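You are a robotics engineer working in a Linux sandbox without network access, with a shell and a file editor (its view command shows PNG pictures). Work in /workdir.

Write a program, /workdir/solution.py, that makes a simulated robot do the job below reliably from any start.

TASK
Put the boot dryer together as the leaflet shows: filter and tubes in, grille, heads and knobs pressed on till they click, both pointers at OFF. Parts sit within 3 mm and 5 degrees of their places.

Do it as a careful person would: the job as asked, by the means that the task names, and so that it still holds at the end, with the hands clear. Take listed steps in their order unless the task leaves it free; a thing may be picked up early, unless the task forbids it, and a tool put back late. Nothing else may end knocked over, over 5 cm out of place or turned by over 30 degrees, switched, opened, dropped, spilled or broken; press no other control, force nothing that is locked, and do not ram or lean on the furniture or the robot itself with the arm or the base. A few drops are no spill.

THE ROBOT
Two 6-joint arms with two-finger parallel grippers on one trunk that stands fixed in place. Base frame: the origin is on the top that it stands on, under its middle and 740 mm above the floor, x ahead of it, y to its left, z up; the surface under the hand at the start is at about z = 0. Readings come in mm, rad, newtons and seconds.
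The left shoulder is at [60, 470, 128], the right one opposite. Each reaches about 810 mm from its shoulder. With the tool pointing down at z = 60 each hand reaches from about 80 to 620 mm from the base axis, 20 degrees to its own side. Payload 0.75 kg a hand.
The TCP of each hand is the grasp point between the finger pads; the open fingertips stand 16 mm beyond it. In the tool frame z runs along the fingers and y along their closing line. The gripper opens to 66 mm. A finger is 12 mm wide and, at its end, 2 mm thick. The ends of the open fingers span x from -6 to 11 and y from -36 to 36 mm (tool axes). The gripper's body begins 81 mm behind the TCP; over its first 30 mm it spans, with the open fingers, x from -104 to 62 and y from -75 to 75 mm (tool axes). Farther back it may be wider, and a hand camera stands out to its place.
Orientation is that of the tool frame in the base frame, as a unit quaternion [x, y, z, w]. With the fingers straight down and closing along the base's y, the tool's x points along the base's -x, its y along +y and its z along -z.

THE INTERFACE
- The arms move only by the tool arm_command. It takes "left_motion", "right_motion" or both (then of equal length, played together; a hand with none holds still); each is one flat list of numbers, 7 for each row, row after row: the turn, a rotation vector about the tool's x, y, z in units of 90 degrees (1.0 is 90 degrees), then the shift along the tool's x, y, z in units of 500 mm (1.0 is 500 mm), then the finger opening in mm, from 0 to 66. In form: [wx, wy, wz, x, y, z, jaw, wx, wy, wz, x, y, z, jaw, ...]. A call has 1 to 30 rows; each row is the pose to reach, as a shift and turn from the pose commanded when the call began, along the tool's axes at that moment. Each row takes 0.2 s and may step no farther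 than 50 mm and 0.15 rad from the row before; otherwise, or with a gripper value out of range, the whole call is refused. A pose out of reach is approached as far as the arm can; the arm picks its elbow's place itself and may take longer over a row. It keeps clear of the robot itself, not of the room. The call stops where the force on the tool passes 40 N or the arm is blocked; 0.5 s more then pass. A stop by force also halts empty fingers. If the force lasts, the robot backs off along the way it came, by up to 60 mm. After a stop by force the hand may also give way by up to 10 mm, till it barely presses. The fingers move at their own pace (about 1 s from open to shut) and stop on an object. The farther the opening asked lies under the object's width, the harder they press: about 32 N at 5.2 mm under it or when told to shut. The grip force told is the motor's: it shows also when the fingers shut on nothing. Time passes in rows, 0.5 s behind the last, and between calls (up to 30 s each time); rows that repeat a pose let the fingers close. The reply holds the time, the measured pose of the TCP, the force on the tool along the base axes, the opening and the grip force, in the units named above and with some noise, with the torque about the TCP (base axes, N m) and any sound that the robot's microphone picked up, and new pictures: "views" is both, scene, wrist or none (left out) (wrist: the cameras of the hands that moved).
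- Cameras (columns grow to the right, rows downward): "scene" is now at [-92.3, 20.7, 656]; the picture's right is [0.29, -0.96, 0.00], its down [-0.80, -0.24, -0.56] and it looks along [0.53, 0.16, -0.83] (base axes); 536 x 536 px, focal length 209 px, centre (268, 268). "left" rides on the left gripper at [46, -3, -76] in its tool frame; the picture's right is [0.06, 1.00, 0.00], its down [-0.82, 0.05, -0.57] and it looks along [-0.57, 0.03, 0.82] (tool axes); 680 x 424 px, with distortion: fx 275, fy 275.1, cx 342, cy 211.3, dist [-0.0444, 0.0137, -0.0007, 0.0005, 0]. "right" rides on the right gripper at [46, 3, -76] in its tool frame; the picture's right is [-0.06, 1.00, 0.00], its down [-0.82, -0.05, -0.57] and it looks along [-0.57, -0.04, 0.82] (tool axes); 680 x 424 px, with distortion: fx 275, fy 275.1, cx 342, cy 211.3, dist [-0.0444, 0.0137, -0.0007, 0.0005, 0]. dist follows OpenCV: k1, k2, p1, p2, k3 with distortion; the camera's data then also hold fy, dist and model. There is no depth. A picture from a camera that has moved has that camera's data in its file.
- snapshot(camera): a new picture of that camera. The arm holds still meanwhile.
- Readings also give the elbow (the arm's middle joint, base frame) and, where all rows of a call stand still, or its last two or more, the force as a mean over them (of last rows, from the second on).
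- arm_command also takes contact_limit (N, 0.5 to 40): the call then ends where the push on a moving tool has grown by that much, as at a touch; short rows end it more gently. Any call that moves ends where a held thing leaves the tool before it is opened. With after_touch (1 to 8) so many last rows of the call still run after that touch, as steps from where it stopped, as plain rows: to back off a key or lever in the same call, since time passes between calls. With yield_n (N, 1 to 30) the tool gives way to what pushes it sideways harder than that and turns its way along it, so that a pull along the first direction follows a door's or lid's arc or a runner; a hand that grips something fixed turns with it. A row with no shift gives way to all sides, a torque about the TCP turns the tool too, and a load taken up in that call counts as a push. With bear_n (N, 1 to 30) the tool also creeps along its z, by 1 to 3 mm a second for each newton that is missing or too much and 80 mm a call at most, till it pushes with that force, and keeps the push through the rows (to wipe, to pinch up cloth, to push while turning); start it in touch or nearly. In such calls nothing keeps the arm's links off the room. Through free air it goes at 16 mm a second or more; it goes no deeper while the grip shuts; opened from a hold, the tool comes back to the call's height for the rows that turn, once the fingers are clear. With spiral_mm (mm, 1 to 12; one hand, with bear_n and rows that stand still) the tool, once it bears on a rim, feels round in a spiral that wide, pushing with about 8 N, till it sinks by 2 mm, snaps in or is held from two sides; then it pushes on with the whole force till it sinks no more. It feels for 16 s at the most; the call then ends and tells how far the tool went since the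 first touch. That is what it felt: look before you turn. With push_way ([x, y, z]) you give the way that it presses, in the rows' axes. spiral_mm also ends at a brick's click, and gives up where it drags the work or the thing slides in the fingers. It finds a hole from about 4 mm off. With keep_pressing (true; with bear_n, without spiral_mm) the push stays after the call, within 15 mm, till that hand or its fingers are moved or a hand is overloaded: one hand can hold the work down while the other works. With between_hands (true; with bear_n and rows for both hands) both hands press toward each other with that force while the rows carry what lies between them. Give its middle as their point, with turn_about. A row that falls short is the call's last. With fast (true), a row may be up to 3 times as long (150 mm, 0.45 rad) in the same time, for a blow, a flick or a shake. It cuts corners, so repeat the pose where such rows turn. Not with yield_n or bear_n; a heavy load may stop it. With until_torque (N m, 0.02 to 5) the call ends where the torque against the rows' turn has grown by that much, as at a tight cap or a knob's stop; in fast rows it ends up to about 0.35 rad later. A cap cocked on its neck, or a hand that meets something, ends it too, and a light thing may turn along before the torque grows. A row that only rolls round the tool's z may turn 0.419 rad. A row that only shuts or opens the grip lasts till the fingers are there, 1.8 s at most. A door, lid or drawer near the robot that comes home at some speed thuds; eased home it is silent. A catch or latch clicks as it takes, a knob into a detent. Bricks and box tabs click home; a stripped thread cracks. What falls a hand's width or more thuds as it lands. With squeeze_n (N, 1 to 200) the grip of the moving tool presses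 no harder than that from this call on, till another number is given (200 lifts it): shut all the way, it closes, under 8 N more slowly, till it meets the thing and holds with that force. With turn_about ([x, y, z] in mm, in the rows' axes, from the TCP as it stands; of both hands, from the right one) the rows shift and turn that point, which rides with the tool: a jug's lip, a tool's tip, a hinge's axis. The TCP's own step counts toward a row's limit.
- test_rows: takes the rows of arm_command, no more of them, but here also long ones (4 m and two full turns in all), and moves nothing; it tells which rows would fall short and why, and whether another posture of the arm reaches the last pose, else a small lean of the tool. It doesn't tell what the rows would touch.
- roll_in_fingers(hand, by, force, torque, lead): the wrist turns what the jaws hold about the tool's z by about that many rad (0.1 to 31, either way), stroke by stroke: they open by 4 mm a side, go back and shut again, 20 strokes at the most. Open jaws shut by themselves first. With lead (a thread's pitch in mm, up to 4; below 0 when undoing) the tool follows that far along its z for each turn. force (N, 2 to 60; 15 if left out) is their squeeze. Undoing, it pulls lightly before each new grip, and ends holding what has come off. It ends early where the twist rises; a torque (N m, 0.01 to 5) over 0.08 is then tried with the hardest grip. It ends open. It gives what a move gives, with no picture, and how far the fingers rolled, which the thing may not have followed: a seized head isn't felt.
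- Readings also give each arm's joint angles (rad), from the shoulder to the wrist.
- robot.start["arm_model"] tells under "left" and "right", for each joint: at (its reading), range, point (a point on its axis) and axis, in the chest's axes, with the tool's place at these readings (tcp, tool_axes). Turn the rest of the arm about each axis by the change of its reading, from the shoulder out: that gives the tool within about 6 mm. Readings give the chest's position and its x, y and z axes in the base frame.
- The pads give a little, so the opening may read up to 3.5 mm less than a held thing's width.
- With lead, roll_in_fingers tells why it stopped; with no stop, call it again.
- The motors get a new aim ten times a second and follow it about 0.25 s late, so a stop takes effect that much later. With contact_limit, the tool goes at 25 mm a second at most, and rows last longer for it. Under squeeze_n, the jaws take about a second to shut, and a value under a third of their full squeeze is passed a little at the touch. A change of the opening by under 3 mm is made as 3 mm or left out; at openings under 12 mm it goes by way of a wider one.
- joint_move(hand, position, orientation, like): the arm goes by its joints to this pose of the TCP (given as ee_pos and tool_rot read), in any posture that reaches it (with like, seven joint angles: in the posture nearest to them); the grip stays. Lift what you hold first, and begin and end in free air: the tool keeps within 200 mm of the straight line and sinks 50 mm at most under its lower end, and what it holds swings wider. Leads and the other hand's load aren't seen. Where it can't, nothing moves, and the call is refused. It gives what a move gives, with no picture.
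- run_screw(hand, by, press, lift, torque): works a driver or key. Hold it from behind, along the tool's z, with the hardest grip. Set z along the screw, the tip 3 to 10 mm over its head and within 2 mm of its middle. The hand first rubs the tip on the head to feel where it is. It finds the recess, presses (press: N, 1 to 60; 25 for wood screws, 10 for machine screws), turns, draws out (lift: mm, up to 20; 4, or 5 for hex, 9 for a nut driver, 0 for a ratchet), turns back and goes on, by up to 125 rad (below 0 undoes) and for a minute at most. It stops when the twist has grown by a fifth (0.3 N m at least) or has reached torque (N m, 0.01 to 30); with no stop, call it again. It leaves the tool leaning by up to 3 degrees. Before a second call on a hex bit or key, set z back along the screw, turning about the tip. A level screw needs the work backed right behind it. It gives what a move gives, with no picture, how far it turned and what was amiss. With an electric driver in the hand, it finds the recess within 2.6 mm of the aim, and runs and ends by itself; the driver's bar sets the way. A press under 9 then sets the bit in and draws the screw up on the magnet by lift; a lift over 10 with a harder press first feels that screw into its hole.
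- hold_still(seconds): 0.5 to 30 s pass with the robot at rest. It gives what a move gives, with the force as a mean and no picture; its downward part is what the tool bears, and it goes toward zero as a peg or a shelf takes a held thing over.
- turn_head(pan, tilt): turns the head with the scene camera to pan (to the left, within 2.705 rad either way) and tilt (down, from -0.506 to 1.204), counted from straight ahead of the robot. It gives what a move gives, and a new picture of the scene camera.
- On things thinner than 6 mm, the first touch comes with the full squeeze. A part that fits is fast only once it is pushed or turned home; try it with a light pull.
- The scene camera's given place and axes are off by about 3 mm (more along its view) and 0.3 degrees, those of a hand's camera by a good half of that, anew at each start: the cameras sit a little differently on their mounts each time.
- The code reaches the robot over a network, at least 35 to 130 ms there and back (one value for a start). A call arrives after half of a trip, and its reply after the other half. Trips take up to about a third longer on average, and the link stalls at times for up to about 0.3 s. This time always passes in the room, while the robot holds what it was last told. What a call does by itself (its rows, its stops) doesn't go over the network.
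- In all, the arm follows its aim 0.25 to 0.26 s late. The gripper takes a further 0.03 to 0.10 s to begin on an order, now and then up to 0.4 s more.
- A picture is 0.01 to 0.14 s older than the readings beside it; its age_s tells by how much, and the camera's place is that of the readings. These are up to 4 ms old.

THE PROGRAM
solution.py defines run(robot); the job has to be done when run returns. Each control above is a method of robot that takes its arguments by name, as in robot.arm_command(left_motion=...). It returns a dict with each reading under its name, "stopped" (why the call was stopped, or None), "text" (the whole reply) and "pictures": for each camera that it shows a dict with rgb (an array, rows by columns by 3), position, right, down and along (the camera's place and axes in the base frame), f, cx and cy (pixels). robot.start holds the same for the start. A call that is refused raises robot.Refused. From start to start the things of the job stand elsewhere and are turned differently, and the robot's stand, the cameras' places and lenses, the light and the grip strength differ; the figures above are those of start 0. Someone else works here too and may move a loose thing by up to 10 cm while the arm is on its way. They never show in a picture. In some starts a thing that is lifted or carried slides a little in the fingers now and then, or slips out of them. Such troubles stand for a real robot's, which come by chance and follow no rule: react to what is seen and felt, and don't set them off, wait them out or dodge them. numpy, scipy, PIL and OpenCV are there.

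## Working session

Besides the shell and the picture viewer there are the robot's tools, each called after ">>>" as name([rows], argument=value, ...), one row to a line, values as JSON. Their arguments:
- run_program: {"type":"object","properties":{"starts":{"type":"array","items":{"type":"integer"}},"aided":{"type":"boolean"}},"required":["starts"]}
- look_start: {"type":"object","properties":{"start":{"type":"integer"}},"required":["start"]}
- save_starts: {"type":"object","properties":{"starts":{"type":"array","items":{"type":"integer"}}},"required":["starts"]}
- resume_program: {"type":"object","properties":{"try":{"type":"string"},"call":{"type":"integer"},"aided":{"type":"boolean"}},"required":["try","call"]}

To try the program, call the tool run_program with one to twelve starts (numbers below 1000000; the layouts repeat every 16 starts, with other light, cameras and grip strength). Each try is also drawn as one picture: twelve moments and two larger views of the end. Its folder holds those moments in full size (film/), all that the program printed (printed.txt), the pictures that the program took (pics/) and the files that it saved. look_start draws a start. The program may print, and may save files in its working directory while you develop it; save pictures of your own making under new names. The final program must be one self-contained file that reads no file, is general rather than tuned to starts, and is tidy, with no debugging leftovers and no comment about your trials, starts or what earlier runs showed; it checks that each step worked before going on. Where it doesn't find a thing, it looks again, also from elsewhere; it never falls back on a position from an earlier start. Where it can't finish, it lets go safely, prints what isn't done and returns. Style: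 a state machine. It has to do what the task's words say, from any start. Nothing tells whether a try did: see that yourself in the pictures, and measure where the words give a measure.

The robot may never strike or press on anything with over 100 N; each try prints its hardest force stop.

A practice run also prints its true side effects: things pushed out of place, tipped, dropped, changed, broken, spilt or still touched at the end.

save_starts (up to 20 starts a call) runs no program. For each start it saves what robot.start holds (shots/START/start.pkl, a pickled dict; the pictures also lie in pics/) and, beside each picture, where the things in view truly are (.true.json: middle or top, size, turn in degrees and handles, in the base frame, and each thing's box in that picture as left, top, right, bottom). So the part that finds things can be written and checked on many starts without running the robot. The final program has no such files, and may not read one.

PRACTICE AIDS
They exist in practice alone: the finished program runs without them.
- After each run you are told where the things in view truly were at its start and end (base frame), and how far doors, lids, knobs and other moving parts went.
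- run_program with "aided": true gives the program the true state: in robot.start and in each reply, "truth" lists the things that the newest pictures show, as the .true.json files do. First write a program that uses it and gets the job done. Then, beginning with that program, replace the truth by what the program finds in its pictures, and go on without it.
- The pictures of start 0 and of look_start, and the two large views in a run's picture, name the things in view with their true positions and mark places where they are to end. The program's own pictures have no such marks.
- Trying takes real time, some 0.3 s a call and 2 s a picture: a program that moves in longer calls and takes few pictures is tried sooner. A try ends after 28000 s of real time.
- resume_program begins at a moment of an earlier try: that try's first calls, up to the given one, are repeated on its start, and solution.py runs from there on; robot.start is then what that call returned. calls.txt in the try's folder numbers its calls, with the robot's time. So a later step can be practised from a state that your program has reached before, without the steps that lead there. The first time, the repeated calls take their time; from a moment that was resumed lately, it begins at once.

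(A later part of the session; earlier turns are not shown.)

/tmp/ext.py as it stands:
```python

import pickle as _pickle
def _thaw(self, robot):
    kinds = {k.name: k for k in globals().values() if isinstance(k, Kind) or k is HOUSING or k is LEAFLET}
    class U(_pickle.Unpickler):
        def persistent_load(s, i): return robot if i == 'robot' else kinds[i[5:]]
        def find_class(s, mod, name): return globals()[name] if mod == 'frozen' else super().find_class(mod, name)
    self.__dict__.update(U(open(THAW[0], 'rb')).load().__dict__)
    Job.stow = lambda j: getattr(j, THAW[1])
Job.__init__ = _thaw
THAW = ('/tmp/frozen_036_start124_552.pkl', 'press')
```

```bash
cd /workdir && cat src/h_job.py | tail -n +341
```

```text
        part.inspected, middle = True, (part.pose @ part.kind.middle)[:3, 3]
        poses = np.array([shift(*middle) @ spin(2, bearing * DEG) @ shift(x, 0, z) @ spin(1, math.pi - tilt * DEG)
                          for bearing, tilt, x, z in grid(range(0, 360, 20), (15, 30, 45), (0, 35), (55, 90, 130))])
        for arm in sorted(self.arms, key=lambda arm: np.linalg.norm(arm.kinematics.shoulder - middle)):
            end_on = np.abs(unit((poses @ arm.mount)[:, :3, 3] - middle) @ part.pose[:3, 2])
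            pose = self.viewpoint(arm, part, poses[end_on > 0.5], 4 * (1 - end_on[end_on > 0.5]))
            if pose is not None:
                self.look_at_part(arm, pose, margin=0)
                break
        return self.choose

    def look_at_part(self, arm, pose, margin):
        """Brings a hand to the pose and finds how the part lies: its place, its ends and its pointer."""
        part, bench = self.part, self.bench
        self.park(keep=arm)
        self.calibration.watch("part", part, doubt_about(part, 4, 0.06))
        self.go(arm, pose)
        view = arm.look()
        if not bench.observe(arm, view, "part"):
            bench.lose(part)
            raise Hindered(f"the {part.kind.name} isn't where it was")
        if right_way_round(view, part) < -margin:
            part.pose, part.aimed = part.pose @ part.kind.flip, False
            self.calibration.watch("part", part, doubt_about(part, 2, 0.03))
        if part.kind.pointer and lean(part.pose) < 40 * DEG:
            self.read_pointer(view, part)

    def approach(self):
        """Brings the hand before the part and checks that it is there and how it is turned."""
        arm, part, bench = self.arm, self.part, self.bench
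        expected, aimed, dryer = part.pose, part.aimed, bench.dryer.pose[:3, 3]
        self.open_up(part.pose @ self.tool, Planner.STANDOFF)
        self.look_at_part(arm, part.pose @ self.tool @ shift(z=-Planner.STANDOFF), margin=15)
        if part is self.step.part:
            self.step.sits = spin(2, heading(inverse(bench.goal(self.step)) @ part.pose))
        bench.find_fixtures(bench.scene())
        if np.linalg.norm(bench.dryer.pose[:3, 3] - dryer) > 10:
            raise Hindered("the dryer has been moved")
        for step in bench.steps:
            if step.kind is part.kind and part in bench.loose and not step.part and bench.host(step):
                if self.entered(step, inverse(bench.goal(step)) @ part.pose):
                    self.step, arm.clicked = step, False
                    return self.verify
        turned = part.aimed > aimed or np.linalg.norm(to_twist(inverse(expected) @ part.pose)[3:]) > 12 * DEG
        cramped = self.planner.pick_costs(arm, part, self.tool[None], slack=3.0)[0] == np.inf
        return self.choose if turned or cramped else self.take

    def take(self):
        """Closes in on the part and grips it."""
        arm, part = self.arm, self.part
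        arm.move(part.pose @ self.tool @ shift(z=-34))
        if not self.bench.observe(arm, arm.look(), "part"):
            raise Hindered(f"the {part.kind.name} isn't where it was")
        pose = part.pose @ self.tool
        arm.settle(pose @ shift(z=-27), PAD * UP, 1.5, tries=2)
        arm.move(pose @ shift(z=-10), step=10)
        arm.settle(pose, PAD * UP, 1.2, tries=3)
        arm.set_jaw(0)
        if abs(arm.gap - (2 * part.kind.radius - 1.5)) > 4:
            raise Hindered(f"the fingers haven't closed on the {part.kind.name}")
        grip = inverse(arm.pose) @ part.pose
        self.grip = from_twist([0, 0, 0, *np.cross(grip[:3, 2], unit(grip[:3, 2] * (1, 0, 1)))]) @ grip
        self.grip[1, 3] = 0
        self.bench.held, arm.clicked = part, part is self.step.part
        return self.twist if arm.clicked else self.lift

    def lift(self):
        """Lifts the part. One that lay on the deck may have turned a knob, so the pointers are to be read again."""
        if support(self.arm.pose[:3, 3], self.bench.dryer):
            for step in self.bench.steps:
                if step.part:
                    step.part.aimed = False
        self.arm.move(moved(self.arm.pose, 45 * UP))
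        self.look_in_hand()
        return self.deliver

    def carry(self):
        """Takes the part to its host and checks that the host is there."""
        arm, step, bench = self.arm, self.step, self.bench
        self.turn = self.planner.arrival(arm, self.part, bench.goal(step), inverse(self.grip))
        if self.turn is None:
            return self.put_aside
        self.calibration.loosen("dryer", spread(1, 1, 0.01, 1e-4, 1e-4, 0.004))
        if step.below:
            self.calibration.watch("part", step.below.part, spread(2, 2, 1.5, 0.02, 0.02, 0.001))
        entry = self.over(step.entry)
        offsets = grid((-30, 0, 30), (-50, 0, 50), (22, 55))
        facing = spin(2, math.atan2(entry[1, 1], entry[0, 1]) + math.pi / 2)
        poses = np.array([moved(entry, offset) for offset in apply(facing, offsets)])
        pose = self.viewpoint(arm, bench.host(step), poses, np.linalg.norm(offsets, axis=1) / 40)
        self.go(arm, self.over(step.entry + 22) if pose is None else pose)
        view = self.look_in_hand()
        if self.fingertips > max(self.part.kind.grips) + 12:
            return self.put_aside
        seen = bench.observe(arm, view, self.host_slot)
        if seen is False:
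            self.calibration.loosen(self.host_slot, spread(5, 5, 0.1, 0.001, 0.001, 0.02))
            seen = bench.observe(arm, view, self.host_slot)
        if not seen and not bench.dryer_stayed(bench.scene()):
            raise Hindered("the dryer has been moved")
        if seen is False:
            host = bench.host(step)
            if step.below:
                bench.lose(host)
            raise Hindered(f"the {host.kind.name} isn't where it was")
        return self.align

    def align(self):
        """Sets the part right over its entry or, after misses, at further points of a spiral round it."""
        arm, entry = self.arm, self.step.entry
        radius, bearing = 1.4 * math.sqrt(max(self.misses - 1, 0) % 9), 2.4 * self.misses
        self.turn = spin(2, bearing) @ shift(radius) @ spin(2, heading(self.turn) - bearing)
        arm.move(self.over(entry + 20))
        arm.move(self.over(entry + 11))
        self.bench.observe(arm, self.look_in_hand(), self.host_slot)
        arm.move(self.over(entry + 6))
        arm.settle(self.over(entry + 3), self.grip[:3, 3], 0.8)
        return self.press

    def press(self):
        """Lowers the part into its seat: till it clicks if it is of that kind, and a tube till it stands upright.

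        A head that sticks part way is set straight where it is, since lifting it might draw its tube out.
        """
        arm, step, kind = self.arm, self.step, self.part.kind
        floor = max(-3.5, step.entry + 1 - self.fingertips) if kind.proud else -3.5
        for _ in range(4):
            height = self.lower(floor, step.entry, self.HARDEST_PUSH if kind.clicks else 8)
            missed = not arm.clicked and not (kind.proud and height < max(floor, 0) + 1.8)
            if not missed:
                break
            arm.relax()
            self.bench.observe(arm, self.look_in_hand(), self.host_slot)
            sits = inverse(self.bench.goal(step)) @ self.part.pose
            height, slant = sits[2, 3], lean(sits)
            missed = height > (step.entry - 2 if kind.proud else 6) or slant > 4 * DEG or np.hypot(*sits[:2, 3]) > 5
            if not (kind.bore or step.below) or height > 12:
                break
            if kind.bore:
                self.turn = shift(*sits[:2, 3]) @ spin(2, heading(self.turn))
            if height < 1.5 and slant < 1.5 * DEG:
                break
        if not missed:
            return self.stroke if kind.bore or step.below else self.release
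        if self.on_tube:
            return self.release
        self.misses += 1
        if self.misses % 5 == 0:
            raise Hindered(f"the {kind.name} doesn't go in")
        return self.align

    def stroke(self):
        """Slides the fingers lightly down a tube or its head and opens them while they still bear down.

        That leaves the tube standing flat, so that it neither rocks nor drops in its collar.
        """
        arm, part = self.arm, self.part
        arm.relax()
        arm.ease_grip()
        height = arm.pose[2, 3] - self.over(0)[2, 3]
        poses = np.array([self.over(height - way) for way in np.linspace(2, np.clip(self.fingertips - 6, 2, 22), 5)])
        part.pose = self.bench.goal(self.step) @ self.turn
        free = self.planner.clearance(arm, arm.kinematics.solve(poses), arm.gap, between=part) > 3
        if free[0]:
            arm.move(poses[0])
            arm.move(poses[free][-1], step=4)
            self.grip = inverse(arm.pose) @ part.pose
        self.let_go()
        return self.verify

    def release(self):
        """Takes the push off the part and lets go of it."""
        self.arm.relax()
        self.let_go()
        return self.verify

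    def twist(self):
        """Turns a knob that sits on its shaft toward OFF."""
        arm, knob = self.arm, self.part
        self.look_in_hand()
        goal = self.next_pose(self.step)
        turn = self.planner.arrival(arm, knob, goal, inverse(self.grip))
        goal = goal if turn is None else goal @ turn
        axis, pose = shift(*knob.pose[:3, 3]), arm.pose
        for _ in range(3):
            angle = heading(inverse(knob.pose) @ goal)
            if abs(angle) < 0.8 * DEG:
                break
            count = math.ceil(abs(angle) / (5 * DEG))
            for _ in range(count):
                pose = axis @ spin(2, angle / count) @ inverse(axis) @ pose
                arm.push(pose, -arm.SAG, 0.0)
            self.look_in_hand()
        return self.release

    def verify(self):
        """Looks whether the part sits in its place."""
        arm, step, part, bench = self.arm, self.step, self.part, self.bench
        view = arm.look()
        bench.observe(arm, view, "dryer")
        part.pose = bench.goal(step) @ spin(2, heading(inverse(bench.goal(step)) @ part.pose))
        self.calibration.watch("part", part, spread(1.5, 1.5, 3, 0.05, 0.05, 0.001))
        seen = bench.observe(arm, view, "part")
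        if part.kind.pointer:
            self.read_pointer(view, part)
        sits = inverse(bench.goal(step)) @ part.pose
        entered = seen and self.entered(step, sits)
        down = entered and lean(sits) < 4 * DEG and sits[2, 3] < (2.5 if part.kind.bore else 1 + 0.5 * self.tamps)
        seated = (arm.clicked and seen is not False) or (down and (self.tamps > 1 or not part.kind.clicks))
        if entered and not seated and self.tamps < 3:
            return self.tamp
        if not seated:
            step.part = None
            if not seen:
                bench.lose(part)
            raise Hindered(f"the {part.kind.name} doesn't sit in its place")
        if part is not step.part:
            self.setbacks = self.rounds = 0
        step.part, step.sits = part, spin(2, heading(sits))
        return self.survey

    def tamp(self):
        """Pushes a part that stands proud of its seat home, with the fingertips on its top."""
        arm, part = self.arm, self.part
        goal, rotation = self.bench.goal(self.step), arm.pose[:3, :3]
        corner = min((rotation @ (x, 0, 16) for x in (-6, 11)), key=lambda corner: corner[2])
        high_side = -part.pose[:3, 2] * (1, 1, 0) / max(lean(part.pose), 6 * DEG) * (0 if part.kind.bore else 10)
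        spot = apply(goal, part.kind.height * UP) + high_side
        self.turn, self.grip = np.eye(4), inverse(make_pose(rotation, spot - corner)) @ goal
        proud = part.pose[2, 3] - goal[2, 3] + part.kind.radius * lean(part.pose)
        self.tamps += 1
        arm.set_jaw(2 * part.kind.bore)
        arm.move(self.over(proud + 15))
        arm.settle(self.over(proud + 4), self.grip[:3, 3], 1.5, tries=2)
        self.lower(-3.5, np.inf, self.HARDEST_PUSH if part.kind.clicks or self.tamps > 1 else 16)
        arm.relax()
        arm.move(moved(arm.pose, 12 * UP) @ shift(z=-25))
        self.open_up(arm.pose)
        return self.verify

    def put_aside(self):
        """Sets the held part down at a free spot of the table."""
        arm, part = self.arm, self.part
        for rest in ([] if self.aside is None else [self.aside]) + self.planner.rests(part):
            self.aside, self.turn = rest, self.planner.arrival(arm, part, rest, inverse(self.grip))
            if self.turn is not None:
                break
        else:
            raise Hindered(f"there is no place for the {part.kind.name}")
        self.go(arm, self.over(45))
        self.look_in_hand()
        arm.move(self.over(20))
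        arm.move(self.over(8))
        self.lower(-3.5, np.inf, 5)
        arm.relax()
        self.let_go()
        part.pose = self.aside @ self.turn if lean(self.aside) < 1 else self.aside
        part.aimed &= lean(self.aside) < 1
        return self.survey

    def follow_slip(self):
        """Looks at the seat if the part has left the fingers right over it; else the part counts as missing."""
        arm, part, bench = self.arm, self.part, self.bench
        bench.held = None
        hovered = inverse(bench.goal(self.step)) @ arm.pose @ self.grip if self.deliver == self.carry else None
        if hovered is not None and np.hypot(*hovered[:2, 3]) < 12 and lean(hovered) < 15 * DEG:
            self.turn = spin(2, heading(hovered))
            part.pose = bench.goal(self.step) @ self.turn
            self.open_up(arm.pose, 30)
            arm.move(arm.pose @ shift(z=-30))
            self.go(arm, self.over(0) @ shift(z=-Planner.STANDOFF))
            return self.verify
        bench.lose(part)
        return self.recover

    def recover(self):
        """Frees the hands after a setback, so that the table can be looked over afresh."""
        self.planner.floor = 0.0
        for arm in self.arms:
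            if not arm.parked:
                arm.relax()
                placing = arm is self.arm and self.bench.held and self.deliver == self.carry
                if placing and (arm.clicked or self.on_tube):
                    return self.release
                if arm is self.arm and self.part and not self.bench.held:
                    self.open_up(arm.pose)
                self.back_off(arm)
        return self.survey

    def give_up(self):
        """Puts down what is held, at a free spot or else right below the hand, and takes the hands away."""
        if self.bench.held:
            with contextlib.suppress(Hindered, self.robot.Refused):
                self.put_aside()
        if self.bench.held:
            self.aside, self.turn = self.arm.pose @ self.grip, np.eye(4)
            self.aside[2, 3] = 0
            with contextlib.suppress(Hindered, self.robot.Refused):
                self.lower(-3.5, np.inf, 5)
                self.arm.relax()
            self.let_go()
        self.park()


def run(robot):
    Job(robot).run()
```

```bash
cd /workdir && cat src/g_bench.py; cat dev/showtest.py; cat dev/over.py
```

```text
# ---------------------------------------------------------------- what is on the table

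@dataclass(eq=False)
class Step:
    """A part to be put in: its seat on its host, and how far above the seat it first meets the host."""
    kind: Kind
    seat: np.ndarray
    entry: float
    below: "Step" = None
    part: Thing = None
    sits: np.ndarray = None


def leaflet_steps():
    deck = HOUSING.DECK
    glove_tubes = [Step(GLOVE_TUBE, shift(x, 3, deck), 22) for x in (-124, 124)]
    boot_tubes = [Step(BOOT_TUBE, shift(x, 43, deck), 22) for x in (-60, 60)]
    return [Step(FILTER, shift(0, -38, deck), 12), Step(GRILLE, shift(0, -38, deck), 12),
            Step(HEAT_KNOB, shift(-68, -48, deck), 15), Step(TIMER_KNOB, shift(68, -48, deck), 15),
            *glove_tubes, *boot_tubes,
            *[Step(GLOVE_HEAD, shift(z=94.4), 15.6, tube) for tube in glove_tubes],
            *[Step(BOOT_HEAD, shift(z=149.2), 15.8, tube) for tube in boot_tubes]]


def ball_points(balls):
    balls = np.array(balls, float)
    return (balls[:, None, :3] + balls[:, None, 3:] * unit(grid(*[(-1, 0, 1)] * 3))).reshape(-1, 3)


class Bench:
    """What is known of the things on the table, kept up to date from the pictures."""
    SURE, LIKELY = 1.15, 0.95

    def __init__(self, robot, arms, calibration):
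        self.robot, self.arms, self.calibration = robot, arms, calibration
        self.steps = leaflet_steps()
        self.missing = [step.kind for step in self.steps]
        self.things = []
        self.dryer = self.leaflet = self.held = None

    @property
    def loose(self):
        placed_already = [self.dryer, self.leaflet, self.held] + [step.part for step in self.steps]
        return [thing for thing in self.things if thing not in placed_already]

    def host(self, step):
        return step.below.part if step.below else self.dryer

    def goal(self, step):
        return self.host(step).pose @ step.seat

    def follow_dryer(self):
        for step in self.steps:
            if step.part:
                step.part.pose = self.goal(step) @ step.sits

    def lose(self, part):
        self.things.remove(part)
        self.missing.append(part.kind)
        for step in self.steps:
            if step.part is part:
                step.part = None

    def mask_robot(self, view, looking=None):
        post = [(*POST[1] * share, 21) for share in np.linspace(0, 0.85, 8)]
        pieces = [circle(0, 0, 56, 0)[:, :3], ball_points(post)]
        for arm in self.arms:
            x, y, _ = shoulder = arm.kinematics.shoulder
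            pieces += [np.vstack([circle(x, y, radius, z)[:, :3] for radius, z in ((118, 0), (118, 14), (80, 120))]),
                       grid([x - 250, x - 60], [y - 70, y + 70], [0, 40])]
            elbow, wrist, tool = arm.kinematics.frames(arm.kinematics.solve(arm.pose))
            pieces.append(ball_points([(*shoulder, 50), (*elbow[:3, 3], 90)]))
            if arm is not looking:
                hand = hand_balls(arm.gap)
                hand = np.c_[apply(tool, hand[:, :3]), np.maximum(hand[:, 3], 4) + 8]
                fore = [(*elbow[:3, 3], 55), (*wrist[:3, 3], 55)]
                pieces += [ball_points(balls) for balls in (fore, hand[:10], hand[10:20], hand[20:])]
        for piece in pieces:
            view.covered |= view.hull(piece)
        return view

    def scene(self):
        return self.mask_robot(View(self.robot.snapshot(camera="scene")["pictures"]["scene"]))

    def dryer_stayed(self, view):
        """False if the picture shows that the dryer isn't where it is thought to be."""
        view.blockers = self.things
        fit = fit_thing(view, self.dryer, spread(3, 3, 0.1, 0.001, 0.001, 0.012))
        return not fit or fit.count < 80 or (fit.matched > 0.55 and np.linalg.norm(fit.twist[:2]) < 7)

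    def find_fixtures(self, view):
        """Looks for the dryer and the leaflet where they aren't known or have moved; tells whether both are known."""
        if not self.dryer:
            pose = Finder(view, []).find_dryer(PartSearch.MIDDLE, PartSearch.REACH, np.arange(0, 360, 8) * DEG)
            if pose is None:
                return False
            self.dryer = Thing(HOUSING, pose)
            self.things.append(self.dryer)
            self.calibration.watch("dryer", self.dryer, spread(1, 1, 0.1, 0.001, 0.001, 0.006))
        elif not self.dryer_stayed(view):
            before = self.dryer.pose
            pose = Finder(view, []).find_dryer(before[:2, 3], 160, heading(before) + np.arange(-48, 49, 8) * DEG)
            if pose is None:
                return False
            self.dryer.pose = pose
            self.calibration.watch("dryer", self.dryer, spread(2.5, 2.5, 0.1, 0.001, 0.001, 0.012))
            self.follow_dryer()
        if not self.leaflet:
            pose = Finder(view, [self.dryer]).find_leaflet(self.dryer.pose[:2, 3], 400)
            if pose is None:
                return False
            self.leaflet = Thing(LEAFLET, pose)
            self.things.append(self.leaflet)
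        return True

    def shows(self, view, part):
        """False if the picture shows that the part isn't where it is thought to be."""
        finder = Finder(view, [thing for thing in self.things if thing is not part])
        finder.taken, core = cv2.dilate(finder.taken, None), spine(part.kind, part.pose)
        likeness = view.lookup(cv2.dilate(finder.maps[part.kind.colour], None), view.project(core))
        if (likeness[finder.sharpness(core) > 0] > 0.3).all():
            return True
        fit = refine_pose(view, part, doubt_about(part, 2, 0.02), np.zeros(6))
        return bool(fit) and fit.matched > 0.55

    def review(self, view):
        """Counts the parts that have gone from their places as missing."""
        finder = Finder(view, [self.dryer])
        gone = [step for step in self.steps if step.part and step.kind.bore and finder.vacant(self.goal(step))]
        gone += [step for step in self.steps if step.part and step.below in gone]
        for part in [step.part for step in gone] + [part for part in self.loose if not self.shows(view, part)]:
            self.lose(part)

    def search(self, views, least):
        """Looks for the missing parts, and again with what has been found out of the way."""
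        seats = [(step.kind, self.goal(step)) for step in self.steps if self.host(step) and not step.part]
        found = PartSearch(views, self.things, seats).find(self.missing, least) if self.missing else []
        for part in found:
            self.missing.remove(part.kind)
            self.things.append(part)
        if found:
            self.search(views, least)

    def observe(self, arm, view, slot):
        """Corrects the arm's errors and a watched thing's pose by a picture from the hand.

        It tells whether the thing shows in its place, and gives None if too little of that place is in view.
        """
        view.blockers, view.pose = self.things, arm.pose @ arm.mount
        jacobian, expected = self.calibration.expectation(arm, slot)
        fit = fit_thing(view, self.calibration.watched[slot], expected)
        if not fit or fit.count < 40:
            return None
        if fit.matched < 0.5:
            return False
        self.calibration.update(jacobian, expected, fit)
        view.pose = arm.pose @ arm.mount
        return True


import sys; sys.path.insert(0,'/workdir/dev')
from masktest import *
KINDS = {k.name: k for k in (m.FILTER, m.GRILLE, m.HEAT_KNOB, m.TIMER_KNOB, m.GLOVE_TUBE, m.BOOT_TUBE, m.GLOVE_HEAD, m.BOOT_HEAD, m.HOUSING, m.LEAFLET)}
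def bench_at(R, n):
    S = pickle.load(open(R.dir + '/states.pkl', 'rb')); st = [s for s in S if s[0] < n][-1]
    r, arms, cal = arms_at(R, n); b = m.Bench(r, arms, cal)
    b.things += [m.Thing(KINDS[k], p) for k, p in st[2]]
    b.dryer = next(t for t in b.things if t.kind is m.HOUSING); b.leaflet = next((t for t in b.things if t.kind is m.LEAFLET), None)
    return b, b.mask_robot(R.view(m, n))
if __name__ == '__main__':
    out = []
    for a in sys.argv[1:]:
        name, n = a.split(':'); R = Run(name); n = int(n); b, v = bench_at(R, n)
        img = np.ascontiguousarray(R.picture(n)[1]['rgb'][..., ::-1]); F = m.Finder(v, [b.dryer, b.leaflet])
        c = v.project(b.dryer.pose[:3, 3] + (0, 0, 90)).astype(int); crop = lambda im: cv2.resize(im[c[1]-50:c[1]+40, c[0]-60:c[0]+60], None, fx=5, fy=5, interpolation=cv2.INTER_NEAREST)
        A = crop(img); W = crop(np.repeat((F.maps['white'] * 255).astype(np.uint8)[..., None], 3, 2))
        for p in b.things:
            if p.kind not in (m.HOUSING, m.LEAFLET) and not b.shows(v, p):
                core = v.project(m.apply(p.pose, np.outer(np.linspace(0.25, 0.7, 5) * p.kind.height, m.UP)))
                print(a, p.kind.name, p.pose[:3, 3], v.lookup(F.tones, core).round(2).tolist())
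                for q in core: cv2.circle(A, tuple(((q - c + (60.5, 50.5)) * 5).astype(int)), 2, (0, 0, 255), -1)
        out.append(np.vstack([A, W]))
    cv2.imwrite('/tmp/a.png', np.hstack(out))
import sys; sys.path.insert(0,'/workdir/dev')
from showtest import *
# over.py RUN:call [x0,y0,x1,y1] : whole picture with all the fits of that call drawn
name, n = sys.argv[1].split(':'); R = Run(name); n = int(n)
box = [int(v) for v in sys.argv[2].split(',')] if len(sys.argv) > 2 else None
img = np.ascontiguousarray(R.picture(n)[1]['rgb'][..., ::-1]); s = 2 if not box else max(2, int(1100 / (box[2] - box[0])))
img = cv2.resize(img, None, fx=s, fy=s, interpolation=cv2.INTER_CUBIC)
last = {f[1]: f for f in R.fits if f[0] == n}
K = dict(KINDS); K['dryer base'] = m.HOUSING; K['leaflet'] = m.LEAFLET
for f in last.values():
    v = R.view(m, n, f[4]); v.blockers = [m.Thing(K[a], p) for a, p in f[5]]
    P = f[2] @ m.from_twist(f[6]['twist']) if f[6] else f[2]
    for p in m.Outline(v, m.Thing(K[f[1]], P), P).pixels: cv2.circle(img, tuple(((p + .5) * s - .5).round().astype(int)), 1, (0, 255, 0), -1)
    if f[1] == 'dryer base':
        for x, y, r, a, b in m.HOUSING.SHAFTS:
            for z in (a, b):
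                for p in v.project(m.apply(P, m.circle(x, y, r, z, 12)[:, :3])): cv2.circle(img, tuple(((p + .5) * s - .5).round().astype(int)), 1, (255, 0, 255), -1)
if box: img = img[box[1] * s:box[3] * s, box[0] * s:box[2] * s]
cv2.imwrite('/tmp/a.png', img)
```

```bash
cd /workdir && cat dev/load.py dev/masktest.py dev/debug.py dev/build.sh; grep -n "isn't\|doesn't\|boot tube" runs/039_start144/trace.txt | sed -n 1,80p
```

```text
import sys, pickle, glob, os, importlib.util, numpy as np, cv2
np.set_printoptions(precision=2, suppress=True, linewidth=200)
def core():
    src = ''.join(open(f).read() for f in sorted(glob.glob('/workdir/src/*.py')))
    open('/tmp/core.py', 'w').write(src)
    spec = importlib.util.spec_from_file_location('core', '/tmp/core.py'); m = importlib.util.module_from_spec(spec); sys.modules['core'] = m; spec.loader.exec_module(m); return m
class Run:
    def __init__(s, name):
        s.dir = glob.glob(f'/workdir/runs/{name}*')[0] if not os.path.isdir(f'/workdir/runs/{name}') else f'/workdir/runs/{name}'
        s.log, s.fits = pickle.load(open(s.dir + '/log.pkl', 'rb')); s.files = {}
        left = {c: sorted(glob.glob(f'{s.dir}/pics/*_{c}.png'), key=lambda f: int(os.path.basename(f).split('_')[0])) for c in ('left', 'right', 'scene')}
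        for n, (name, kw, r) in enumerate(s.log):
            for c in r.get('pictures', {}):
                if left[c]: s.files[n, c] = left[c].pop(0)
    def picture(s, n, c=None):
        P = s.log[n][2]['pictures']; c = c or list(P)[0]
        rgb = cv2.imread(s.files[n, c])[..., ::-1]
        assert int(rgb[::7, ::7].astype(int).sum()) == P[c]['rgb'], (n, c, s.files[n, c])
        return c, {**P[c], 'rgb': rgb}
    def reply(s, n):
        while 'clock' not in s.log[n][2]: n -= 1
        return s.log[n][2]
    def view(s, m, n, pose=None):
        c, p = s.picture(n); v = m.View(p)
        if c != 'scene':
            st = s.log[0][2]; T = m.make_pose(m.Rotation.from_quat(st[c + '_tool_rot']).as_matrix(), st[c + '_ee_pos'])
            v.mount = m.inverse(T) @ m.View(s.picture(0, c)[1]).pose; v.gap = s.reply(n)[c + '_finger_gap']; v.cover_fingers(v.mount, v.gap)
        if pose is not None: v.pose = pose
        return v
import json
def shot(i):
    st = pickle.load(open(f'/workdir/shots/{i}/start.pkl', 'rb')); T = json.load(open(f'/workdir/shots/{i}/pics/000_scene.true.json'))
    return st, (T if isinstance(T, list) else T.get('things', T))
SHOTS = sorted(int(os.path.basename(d)) for d in glob.glob('/workdir/shots/*'))
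import sys; sys.path.insert(0,'/workdir/dev')
from load import *
m = core()
class FakeRobot:
    pass
def arms_at(R, n):
    r = FakeRobot(); st = dict(R.log[0][2]); st['pictures'] = {c: R.picture(0, c)[1] for c in ('left','right','scene')}; r.start = st
    cal = m.Calibration(); arms = [m.Arm(r, s, cal) for s in ('left','right')]
    for a in arms: a.read(R.reply(n))
    return r, arms, cal
if __name__ == '__main__':
    R = Run(sys.argv[1]); out = []
    for n in map(int, sys.argv[2:]):
        r, arms, cal = arms_at(R, n)
        b = m.Bench(r, arms, cal); v = b.mask_robot(R.view(m, n))
        img = cv2.resize(np.ascontiguousarray(R.picture(n)[1]['rgb'][..., ::-1]), None, fx=2, fy=2, interpolation=cv2.INTER_CUBIC)
        cs, _ = cv2.findContours(cv2.resize(v.covered, None, fx=2, fy=2, interpolation=cv2.INTER_NEAREST), cv2.RETR_LIST, cv2.CHAIN_APPROX_NONE)
        cv2.drawContours(img, cs, -1, (0,0,255), 1)
        for a in arms:
            e, w, t = a.kinematics.frames(a.q)
            P = v.project(np.array([a.kinematics.shoulder, e[:3,3], w[:3,3], t[:3,3]])) * 2
            cv2.polylines(img, [P.astype(np.int32)], False, (0,255,0), 1)
        out.append(img[150:850, 100:900])
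    cv2.imwrite('/tmp/mask.png', np.hstack(out))

# ================= development wrapper =================
import pickle as _pk, os as _os, time as _time
np.set_printoptions(precision=1, suppress=True, linewidth=200)
_LOG = open('trace.txt', 'w') if __name__ != 'solution' or not _os.path.exists('dev') else None
_print = print
def log(*a): _print(*a, file=_LOG, flush=True)
def print(*a): log('!!', *a); _print(f'#{_R.n}', *a)
class _Rec:
    def __init__(s, robot):
        s._r = robot; s.start = robot.start; s.Refused = robot.Refused; s.log = [('start', {}, s._strip(robot.start))]; s.n = 0; s.truth = robot.start.get('truth'); s.clock = 0
    def _strip(s, r):
        r = dict(r)
        if 'pictures' in r: r['pictures'] = {c: {k: (v if k != 'rgb' else int(np.asarray(v)[::7, ::7].astype(int).sum())) for k, v in p.items()} for c, p in r['pictures'].items()}
        return r
    def __getattr__(s, name):
        def call(**kw):
            r = getattr(s._r, name)(**kw); s.n += 1; s.log.append((name, kw, s._strip(r)))
            s.truth = r.get('truth', s.truth); s.clock = r.get('clock', s.clock)
            if name != 'snapshot':
                extra = [l for l in r['text'].split('\n') if not l.startswith(('clock', 'left_', 'right_', 'chest', 'head pan', 'left joints allow', 'right joints allow'))]
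                if extra or r['stopped']: log(f'   #{s.n} t={s.clock} {name}', {k: v for k, v in kw.items() if 'motion' not in k}, '|', ' / '.join(extra)[:300])
            return r
        return call
_R = None
_fit_thing = fit_thing
def fit_thing(view, thing, covariance):
    f = _fit_thing(view, thing, covariance)
    if f: log(f'   #{_R.n} fit{"" if view.size[0] == 680 else "-scene"} {thing.kind.name}: m={f.matched:.2f} n={f.count} s={f.score:.2f} d={f.twist[:3]} {np.degrees(f.twist[3:])}')
    else: log(f'   #{_R.n} fit {thing.kind.name}: none')
    _R.fits.append((_R.n, thing.kind.name, thing.pose.copy(), covariance, view.pose.copy(), [(o.kind.name, o.pose.copy()) for o in view.blockers if o is not thing], f and dict(vars(f))))
    return f
def _tr(p):
    c = apply(p.pose, (0, 0, p.kind.height / 2)); T = [o for o in (_R.truth or []) if o['name'] == p.kind.name]
    if not T: return ''
    o = min(T, key=lambda o: np.linalg.norm(o['centre'] - c)); return f" truth {o['centre']} yaw {o['yaw']} tilt {o['tilt']}"
def _desc(p): return f"{p.kind.name}@{apply(p.pose, (0, 0, p.kind.height / 2))} lean {lean(p.pose) / DEG:.0f} yaw {heading(p.pose) / DEG:.1f}"
def _wrap(cls, name, after=None, before=None):
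    f = getattr(cls, name)
    def g(self, *a, **k):
        if before: before(self, *a, **k)
        r = f(self, *a, **k)
        if after: after(self, r, *a, **k)
        return r
    g.__name__ = name; setattr(cls, name, g)
def _state(name):
    def before(j):
        log(f'#{_R.n} t={_R.clock} cpu={_time.process_time():.0f} {name.upper()}' + (f' {j.arm.side} {_desc(j.part)} tilt {180 - lean(j.tool) / DEG:.0f} aside={j.aside is not None}' if name == 'approach' else ''))
        _R.states.append((_R.n, name, [(t.kind.name, t.pose.copy()) for t in j.bench.things]))
    _wrap(Job, name, before=before)
for _n in 'stow survey calibrate search choose inspect approach take lift carry align press stroke release twist verify tamp put_aside follow_slip recover give_up'.split(): _state(_n)
_wrap(PartSearch, 'find', lambda s, r, kinds, least: log(f'   #{_R.n} search', [k.name for k in kinds] if len(kinds) < 5 else len(kinds), least, *[f'\n      {_desc(p)} r={p.rating:.2f}{_tr(p)}' for p in r]))
_wrap(Bench, 'lose', lambda s, r, p: log('   lost', _desc(p)))
_wrap(Arm, 'settle', lambda s, r, pose, point, *a, **k: log('   settled', apply(s.pose, point) - apply(pose, point), np.degrees(to_twist(s.pose @ inverse(pose))[3:]), f'#{_R.n}'))
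_wrap(Arm, 'push', lambda s, r, pose, trail, force: log(f'   #{_R.n} push {force:.0f} h={s.pose[2, 3] - _J.over(0)[2, 3]:.1f} off', apply(s.pose, _J.grip[:3, 3])[:2] - apply(pose, _J.grip[:3, 3])[:2], 'F', s.force, 'gap', s.gap))
_wrap(Job, 'look_in_hand', lambda j, r: log('   pads in part', apply(inverse(j.grip), PAD * UP), 'gap', j.arm.gap, _desc(j.part), _tr(j.part)))
_wrap(Job, 'verify', lambda j, r: log('   RESULT', _desc(j.part), 'rel', (inverse(j.bench.goal(j.step)) @ j.part.pose)[:3, 3], r.__name__, f'turn {heading(inverse(j.bench.goal(j.step)) @ j.part.pose) / DEG:.1f}', _tr(j.part)))
def run(robot):
    global _R, _J
    _R = _Rec(robot); _R.fits = []; _R.states = []
    try: _J = Job(_R); _J.run()
    except Exception:
        import traceback; log(traceback.format_exc()); raise
    finally: _pk.dump((_R.log, _R.fits), open('log.pkl', 'wb')); _pk.dump(_R.states, open('states.pkl', 'wb')); _print(f'calls {_R.n} cpu {_time.process_time():.0f}')
#!/bin/bash
# build.sh [dev|final] [ext.py]
cd /workdir
if [ "$1" = final ]; then cat src/*.py > solution.py; else cat src/*.py $2 dev/debug.py | sed 's/^            found.append(part)$/            found.append(part); part.rating = max(ratings)/' > solution.py; fi
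python3 -c "import solution"
13:      boot tube@[415.6 270.1  82.5] lean 0 yaw 0.0 r=1.40 
14:      boot tube@[355.9 399.6  82.5] lean 0 yaw 0.0 r=1.36 
362:#295 t=444.4 cpu=49 APPROACH left boot tube@[355.9 399.6  82.5] lean 0 yaw 0.0 tilt 20 aside=False
363:   #297 fit boot tube: m=0.54 n=396 s=0.26 d=[-1.1 -7.9  0.8] [-0.2 -0.2  0. ]
366:   #300 fit boot tube: m=0.60 n=387 s=0.29 d=[ 0.2 -0.1  0.2] [-0.1 -0.  -0. ]
370:   #307 fit boot tube: m=0.56 n=327 s=0.31 d=[0.6 1.1 0.7] [ 0.6 -0.2  0. ]
371:   #307 fit boot tube: m=0.57 n=327 s=0.31 d=[0.5 1.1 0.7] [ 0.6 -0.2  0. ]
372:   #307 fit boot tube: m=0.42 n=339 s=0.20 d=[ 5.4 -0.8 12.2] [ 0.6 -0.3 -0. ]
373:   #307 fit boot tube: m=0.33 n=358 s=0.14 d=[ 4.1 -3.8 24.4] [ 0.   2.3 -0. ]
374:   #307 fit boot tube: m=0.28 n=325 s=0.13 d=[11.9 -4.5 -9.4] [-1.5 -4.6 -0. ]
375:   pads in part [ -0.4   0.1 111.4] gap 38.4 boot tube@[355.  392.7 125.5] lean 1 yaw -0.2 
377:   #310 fit boot tube: m=0.68 n=322 s=0.37 d=[-1.4 -1.1  0.1] [-0.4  0.3 -0. ]
378:   #310 fit boot tube: m=0.67 n=322 s=0.37 d=[-1.4 -1.1  0.1] [-0.4  0.3 -0. ]
379:   #310 fit boot tube: m=0.41 n=293 s=0.19 d=[-10.6   4.7  13.3] [ 1.8  3.9 -0. ]
380:   #310 fit boot tube: m=0.40 n=208 s=0.14 d=[-18.9   6.4  22.8] [ 3.3  9.6 -0.1]
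381:   #310 fit boot tube: m=0.40 n=318 s=0.24 d=[-1.8 -1.2 -9.2] [-0.7 -0.2  0. ]
382:   pads in part [  0.4   0.3 111.3] gap 38.4 boot tube@[483.7  69.8 193.8] lean 0 yaw -32.5 
385:   #313 fit boot tube: m=0.65 n=320 s=0.37 d=[-0.3 -0.1  0. ] [-0.   0.1 -0. ]
386:   #313 fit boot tube: m=0.65 n=320 s=0.37 d=[-0.3 -0.1  0. ] [-0.   0.1 -0. ]
387:   #313 fit boot tube: m=0.51 n=290 s=0.25 d=[-11.9   7.6  13.9] [ 3.1  5.  -0. ]
388:   #313 fit boot tube: m=0.36 n=329 s=0.18 d=[-5.6  0.4 24.2] [-0.1  5.3 -0. ]
389:   #313 fit boot tube: m=0.43 n=319 s=0.22 d=[-0.5 -0.  -9.8] [0. 0. 0.]
390:   pads in part [  0.6   0.4 111.3] gap 38.4 boot tube@[485.5  67.7 174.6] lean 1 yaw -31.9 
407:   #331 fit boot tube: m=0.64 n=325 s=0.40 d=[ 2.4 -0.7  0.1] [-0.5 -1.6  0. ]
408:   #331 fit boot tube: m=0.64 n=325 s=0.40 d=[ 2.4 -0.7  0.1] [-0.5 -1.6  0. ]
409:   #331 fit boot tube: m=0.53 n=325 s=0.28 d=[ 5.   0.1 11.9] [ 0.2 -1.7  0. ]
410:   #331 fit boot tube: m=0.24 n=306 s=0.12 d=[ 1.3 -0.3 -0.4] [-0.2 -0.4 -0. ]
411:   #331 fit boot tube: m=0.43 n=321 s=0.24 d=[ 2.  -0.8 -7.1] [-0.7 -1.9 -0. ]
412:   pads in part [  1.3   0.2 111.2] gap 38.4 boot tube@[483.3  71.1 149.4] lean 2 yaw -32.2 
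417:   #336 fit boot tube: m=0.70 n=325 s=0.39 d=[-0.1  0.1 -0. ] [0.1 0.3 0. ]
418:   #336 fit boot tube: m=0.70 n=325 s=0.39 d=[-0.1  0.1 -0. ] [0.1 0.3 0. ]
419:   pads in part [  0.7   0.3 111.2] gap 38.4 boot tube@[485.2  68.6 150.8] lean 0 yaw -32.2 
424:   #341 fit boot tube: m=0.70 n=322 s=0.38 d=[-1.9  0.7 -0. ] [0.4 1.1 0. ]
425:   #341 fit boot tube: m=0.69 n=322 s=0.38 d=[-1.9  0.7 -0. ] [ 0.4  1.1 -0. ]
426:   #341 fit boot tube: m=0.37 n=348 s=0.17 d=[-2.5  1.3  7.8] [2.4 5.6 0. ]
427:   #341 fit boot tube: m=0.30 n=289 s=0.15 d=[-2.2  0.5  0.4] [ 0.   0.3 -0. ]
428:   #341 fit boot tube: m=0.39 n=318 s=0.22 d=[-2.7  0.5 -9.8] [-0.   1.2 -0. ]
429:   pads in part [  0.5   0.3 111.3] gap 38.4 boot tube@[486.   67.8 151.7] lean 0 yaw -32.1 
433:   #345 fit boot tube: m=0.73 n=320 s=0.40 d=[-1.4  0.2  0.1] [ 0.1  0.8 -0. ]
434:   #345 fit boot tube: m=0.74 n=320 s=0.40 d=[-1.4  0.2  0.1] [ 0.1  0.8 -0. ]
435:   pads in part [  0.4   0.4 111.2] gap 38.4 boot tube@[485.7  68.5 149.7] lean 1 yaw -32.0 
440:   #352 fit boot tube: m=0.60 n=330 s=0.31 d=[-1.   0.9 -0.1] [-0.1  0.6  0. ]
441:   RESULT boot tube@[485.5  69.1 148.5] lean 1 yaw -32.3 rel [-1.3 -0.4 -0.2] survey turn 60.0 
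446:#355 t=527.2 cpu=63 APPROACH left boot tube@[415.6 270.1  82.5] lean 0 yaw 0.0 tilt 55 aside=False
447:   #357 fit boot tube: m=0.60 n=398 s=0.30 d=[-2.2 -3.9  2.9] [-0.5  0.1  0. ]
450:   #360 fit boot tube: m=0.57 n=387 s=0.33 d=[-0.   0.3  0.1] [ 0.2 -0.1  0. ]
454:   #366 fit boot tube: m=0.71 n=289 s=0.44 d=[-1.8 -0.6 -1.1] [ 0.4  0.7 -0. ]
455:   #366 fit boot tube: m=0.71 n=289 s=0.45 d=[-1.9 -0.6 -1.1] [ 0.4  0.7 -0. ]
456:   pads in part [  0.2   1.4 131.6] gap 38.1 boot tube@[412.8 269.7 125.5] lean 1 yaw -0.1 
458:   #370 fit boot tube: m=0.57 n=289 s=0.35 d=[ 0.4  0.1 -0.1] [-0.  -0.2  0. ]
459:   #370 fit boot tube: m=0.57 n=289 s=0.35 d=[ 0.4  0.1 -0.1] [-0.  -0.2  0. ]
460:   #370 fit boot tube: m=0.47 n=333 s=0.26 d=[ 1.   0.5 -8.8] [ 0.3 -0.5  0. ]
461:   #370 fit boot tube: m=0.44 n=326 s=0.25 d=[ 0.2 -0.7  4.8] [-0.6  0.1 -0. ]
462:   #370 fit boot tube: m=0.44 n=314 s=0.26 d=[ 0.6  0.9 -0.5] [ 0.6 -0.4  0. ]
463:   pads in part [  0.2   1.3 131.6] gap 38.1 boot tube@[497.   -4.5 228. ] lean 0 yaw 99.6 
466:   #373 fit boot tube: m=0.67 n=289 s=0.41 d=[-0.3 -0.3 -0. ] [-0.1  0.1 -0. ]
467:   #373 fit boot tube: m=0.67 n=289 s=0.41 d=[-0.3 -0.3 -0. ] [-0.1  0.1 -0. ]
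468:   #373 fit boot tube: m=0.49 n=295 s=0.27 d=[-0.3 -0.4 -0.6] [-0.3  0.3 -0. ]
469:   #373 fit boot tube: m=0.48 n=330 s=0.27 d=[-0.5 -0.6  4.3] [-0.4  0.4  0. ]
470:   #373 fit boot tube: m=0.43 n=313 s=0.25 d=[ 0.2  0.8 -0.5] [ 0.6 -0.3  0. ]
471:   pads in part [  0.2   1.3 131.6] gap 38.1 boot tube@[482.1 -49.7 179.4] lean 0 yaw 99.7 
494:   #399 fit boot tube: m=0.68 n=289 s=0.42 d=[-0.9 -1.2 -0. ] [-0.5  0.4 -0. ]
495:   #399 fit boot tube: m=0.68 n=289 s=0.42 d=[-0.9 -1.2 -0. ] [-0.5  0.4 -0. ]
496:   #399 fit boot tube: m=0.51 n=333 s=0.27 d=[-0.6 -1.  -8.8] [-0.3  0.1 -0. ]
497:   #399 fit boot tube: m=0.44 n=331 s=0.25 d=[-1.1 -1.7  4.1] [-0.8  0.5 -0. ]
498:   #399 fit boot tube: m=0.41 n=291 s=0.24 d=[ -0.7  -1.  -12.4] [-0.1 -0.1 -0. ]
499:   pads in part [  0.3   1.4 131.7] gap 38.1 boot tube@[479.3 -49.9 150.8] lean 1 yaw 99.9 
504:   #404 fit boot tube: m=0.69 n=291 s=0.42 d=[1.3 1.7 0. ] [ 0.8 -0.6  0. ]
505:   #404 fit boot tube: m=0.69 n=291 s=0.42 d=[1.3 1.7 0. ] [ 0.8 -0.6  0. ]
506:   #404 fit boot tube: m=0.50 n=333 s=0.29 d=[ 1.8  2.  -8.4] [ 0.9 -0.8  0. ]
507:   #404 fit boot tube: m=0.35 n=331 s=0.19 d=[1.  0.7 3.8] [-0.1 -0.1  0. ]
508:   #404 fit boot tube: m=0.46 n=294 s=0.27 d=[  1.4   2.1 -10.8] [ 1.1 -0.8  0. ]
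509:   pads in part [  0.3   1.5 131.6] gap 38.1 boot tube@[480.2 -50.9 148.3] lean 1 yaw 99.3 
514:   #411 fit boot tube: m=0.43 n=283 s=0.29 d=[ 0.7 -0.1  2.8] [-0.9  0.5  0. ]
515:   lost boot tube@[479.8 -50.9 148.5] lean 0 yaw 99.6
516:!! verify: the boot tube doesn't sit in its place
532:   #446 search ['boot tube'] 1.15
533:   #446 search ['boot tube'] 0.95
535:!! choose: no boot tube is to be seen
551:   #476 search ['boot tube'] 1.15 
```

```bash
cd /workdir && python3 dev/over.py 039_start144:411 && cp /tmp/a.png /tmp/a411.png && python3 dev/over.py 039_start144:297 && cp /tmp/a.png /tmp/a297.png && python3 - <<'E'
import cv2, numpy as np
a=cv2.imread('/tmp/a411.png'); b=cv2.imread('/tmp/a297.png')
cv2.imwrite('/tmp/a.png', cv2.resize(np.vstack([a,b]),None,fx=.8,fy=.8,interpolation=cv2.INTER_AREA))
E
```

```text
(no output)
```

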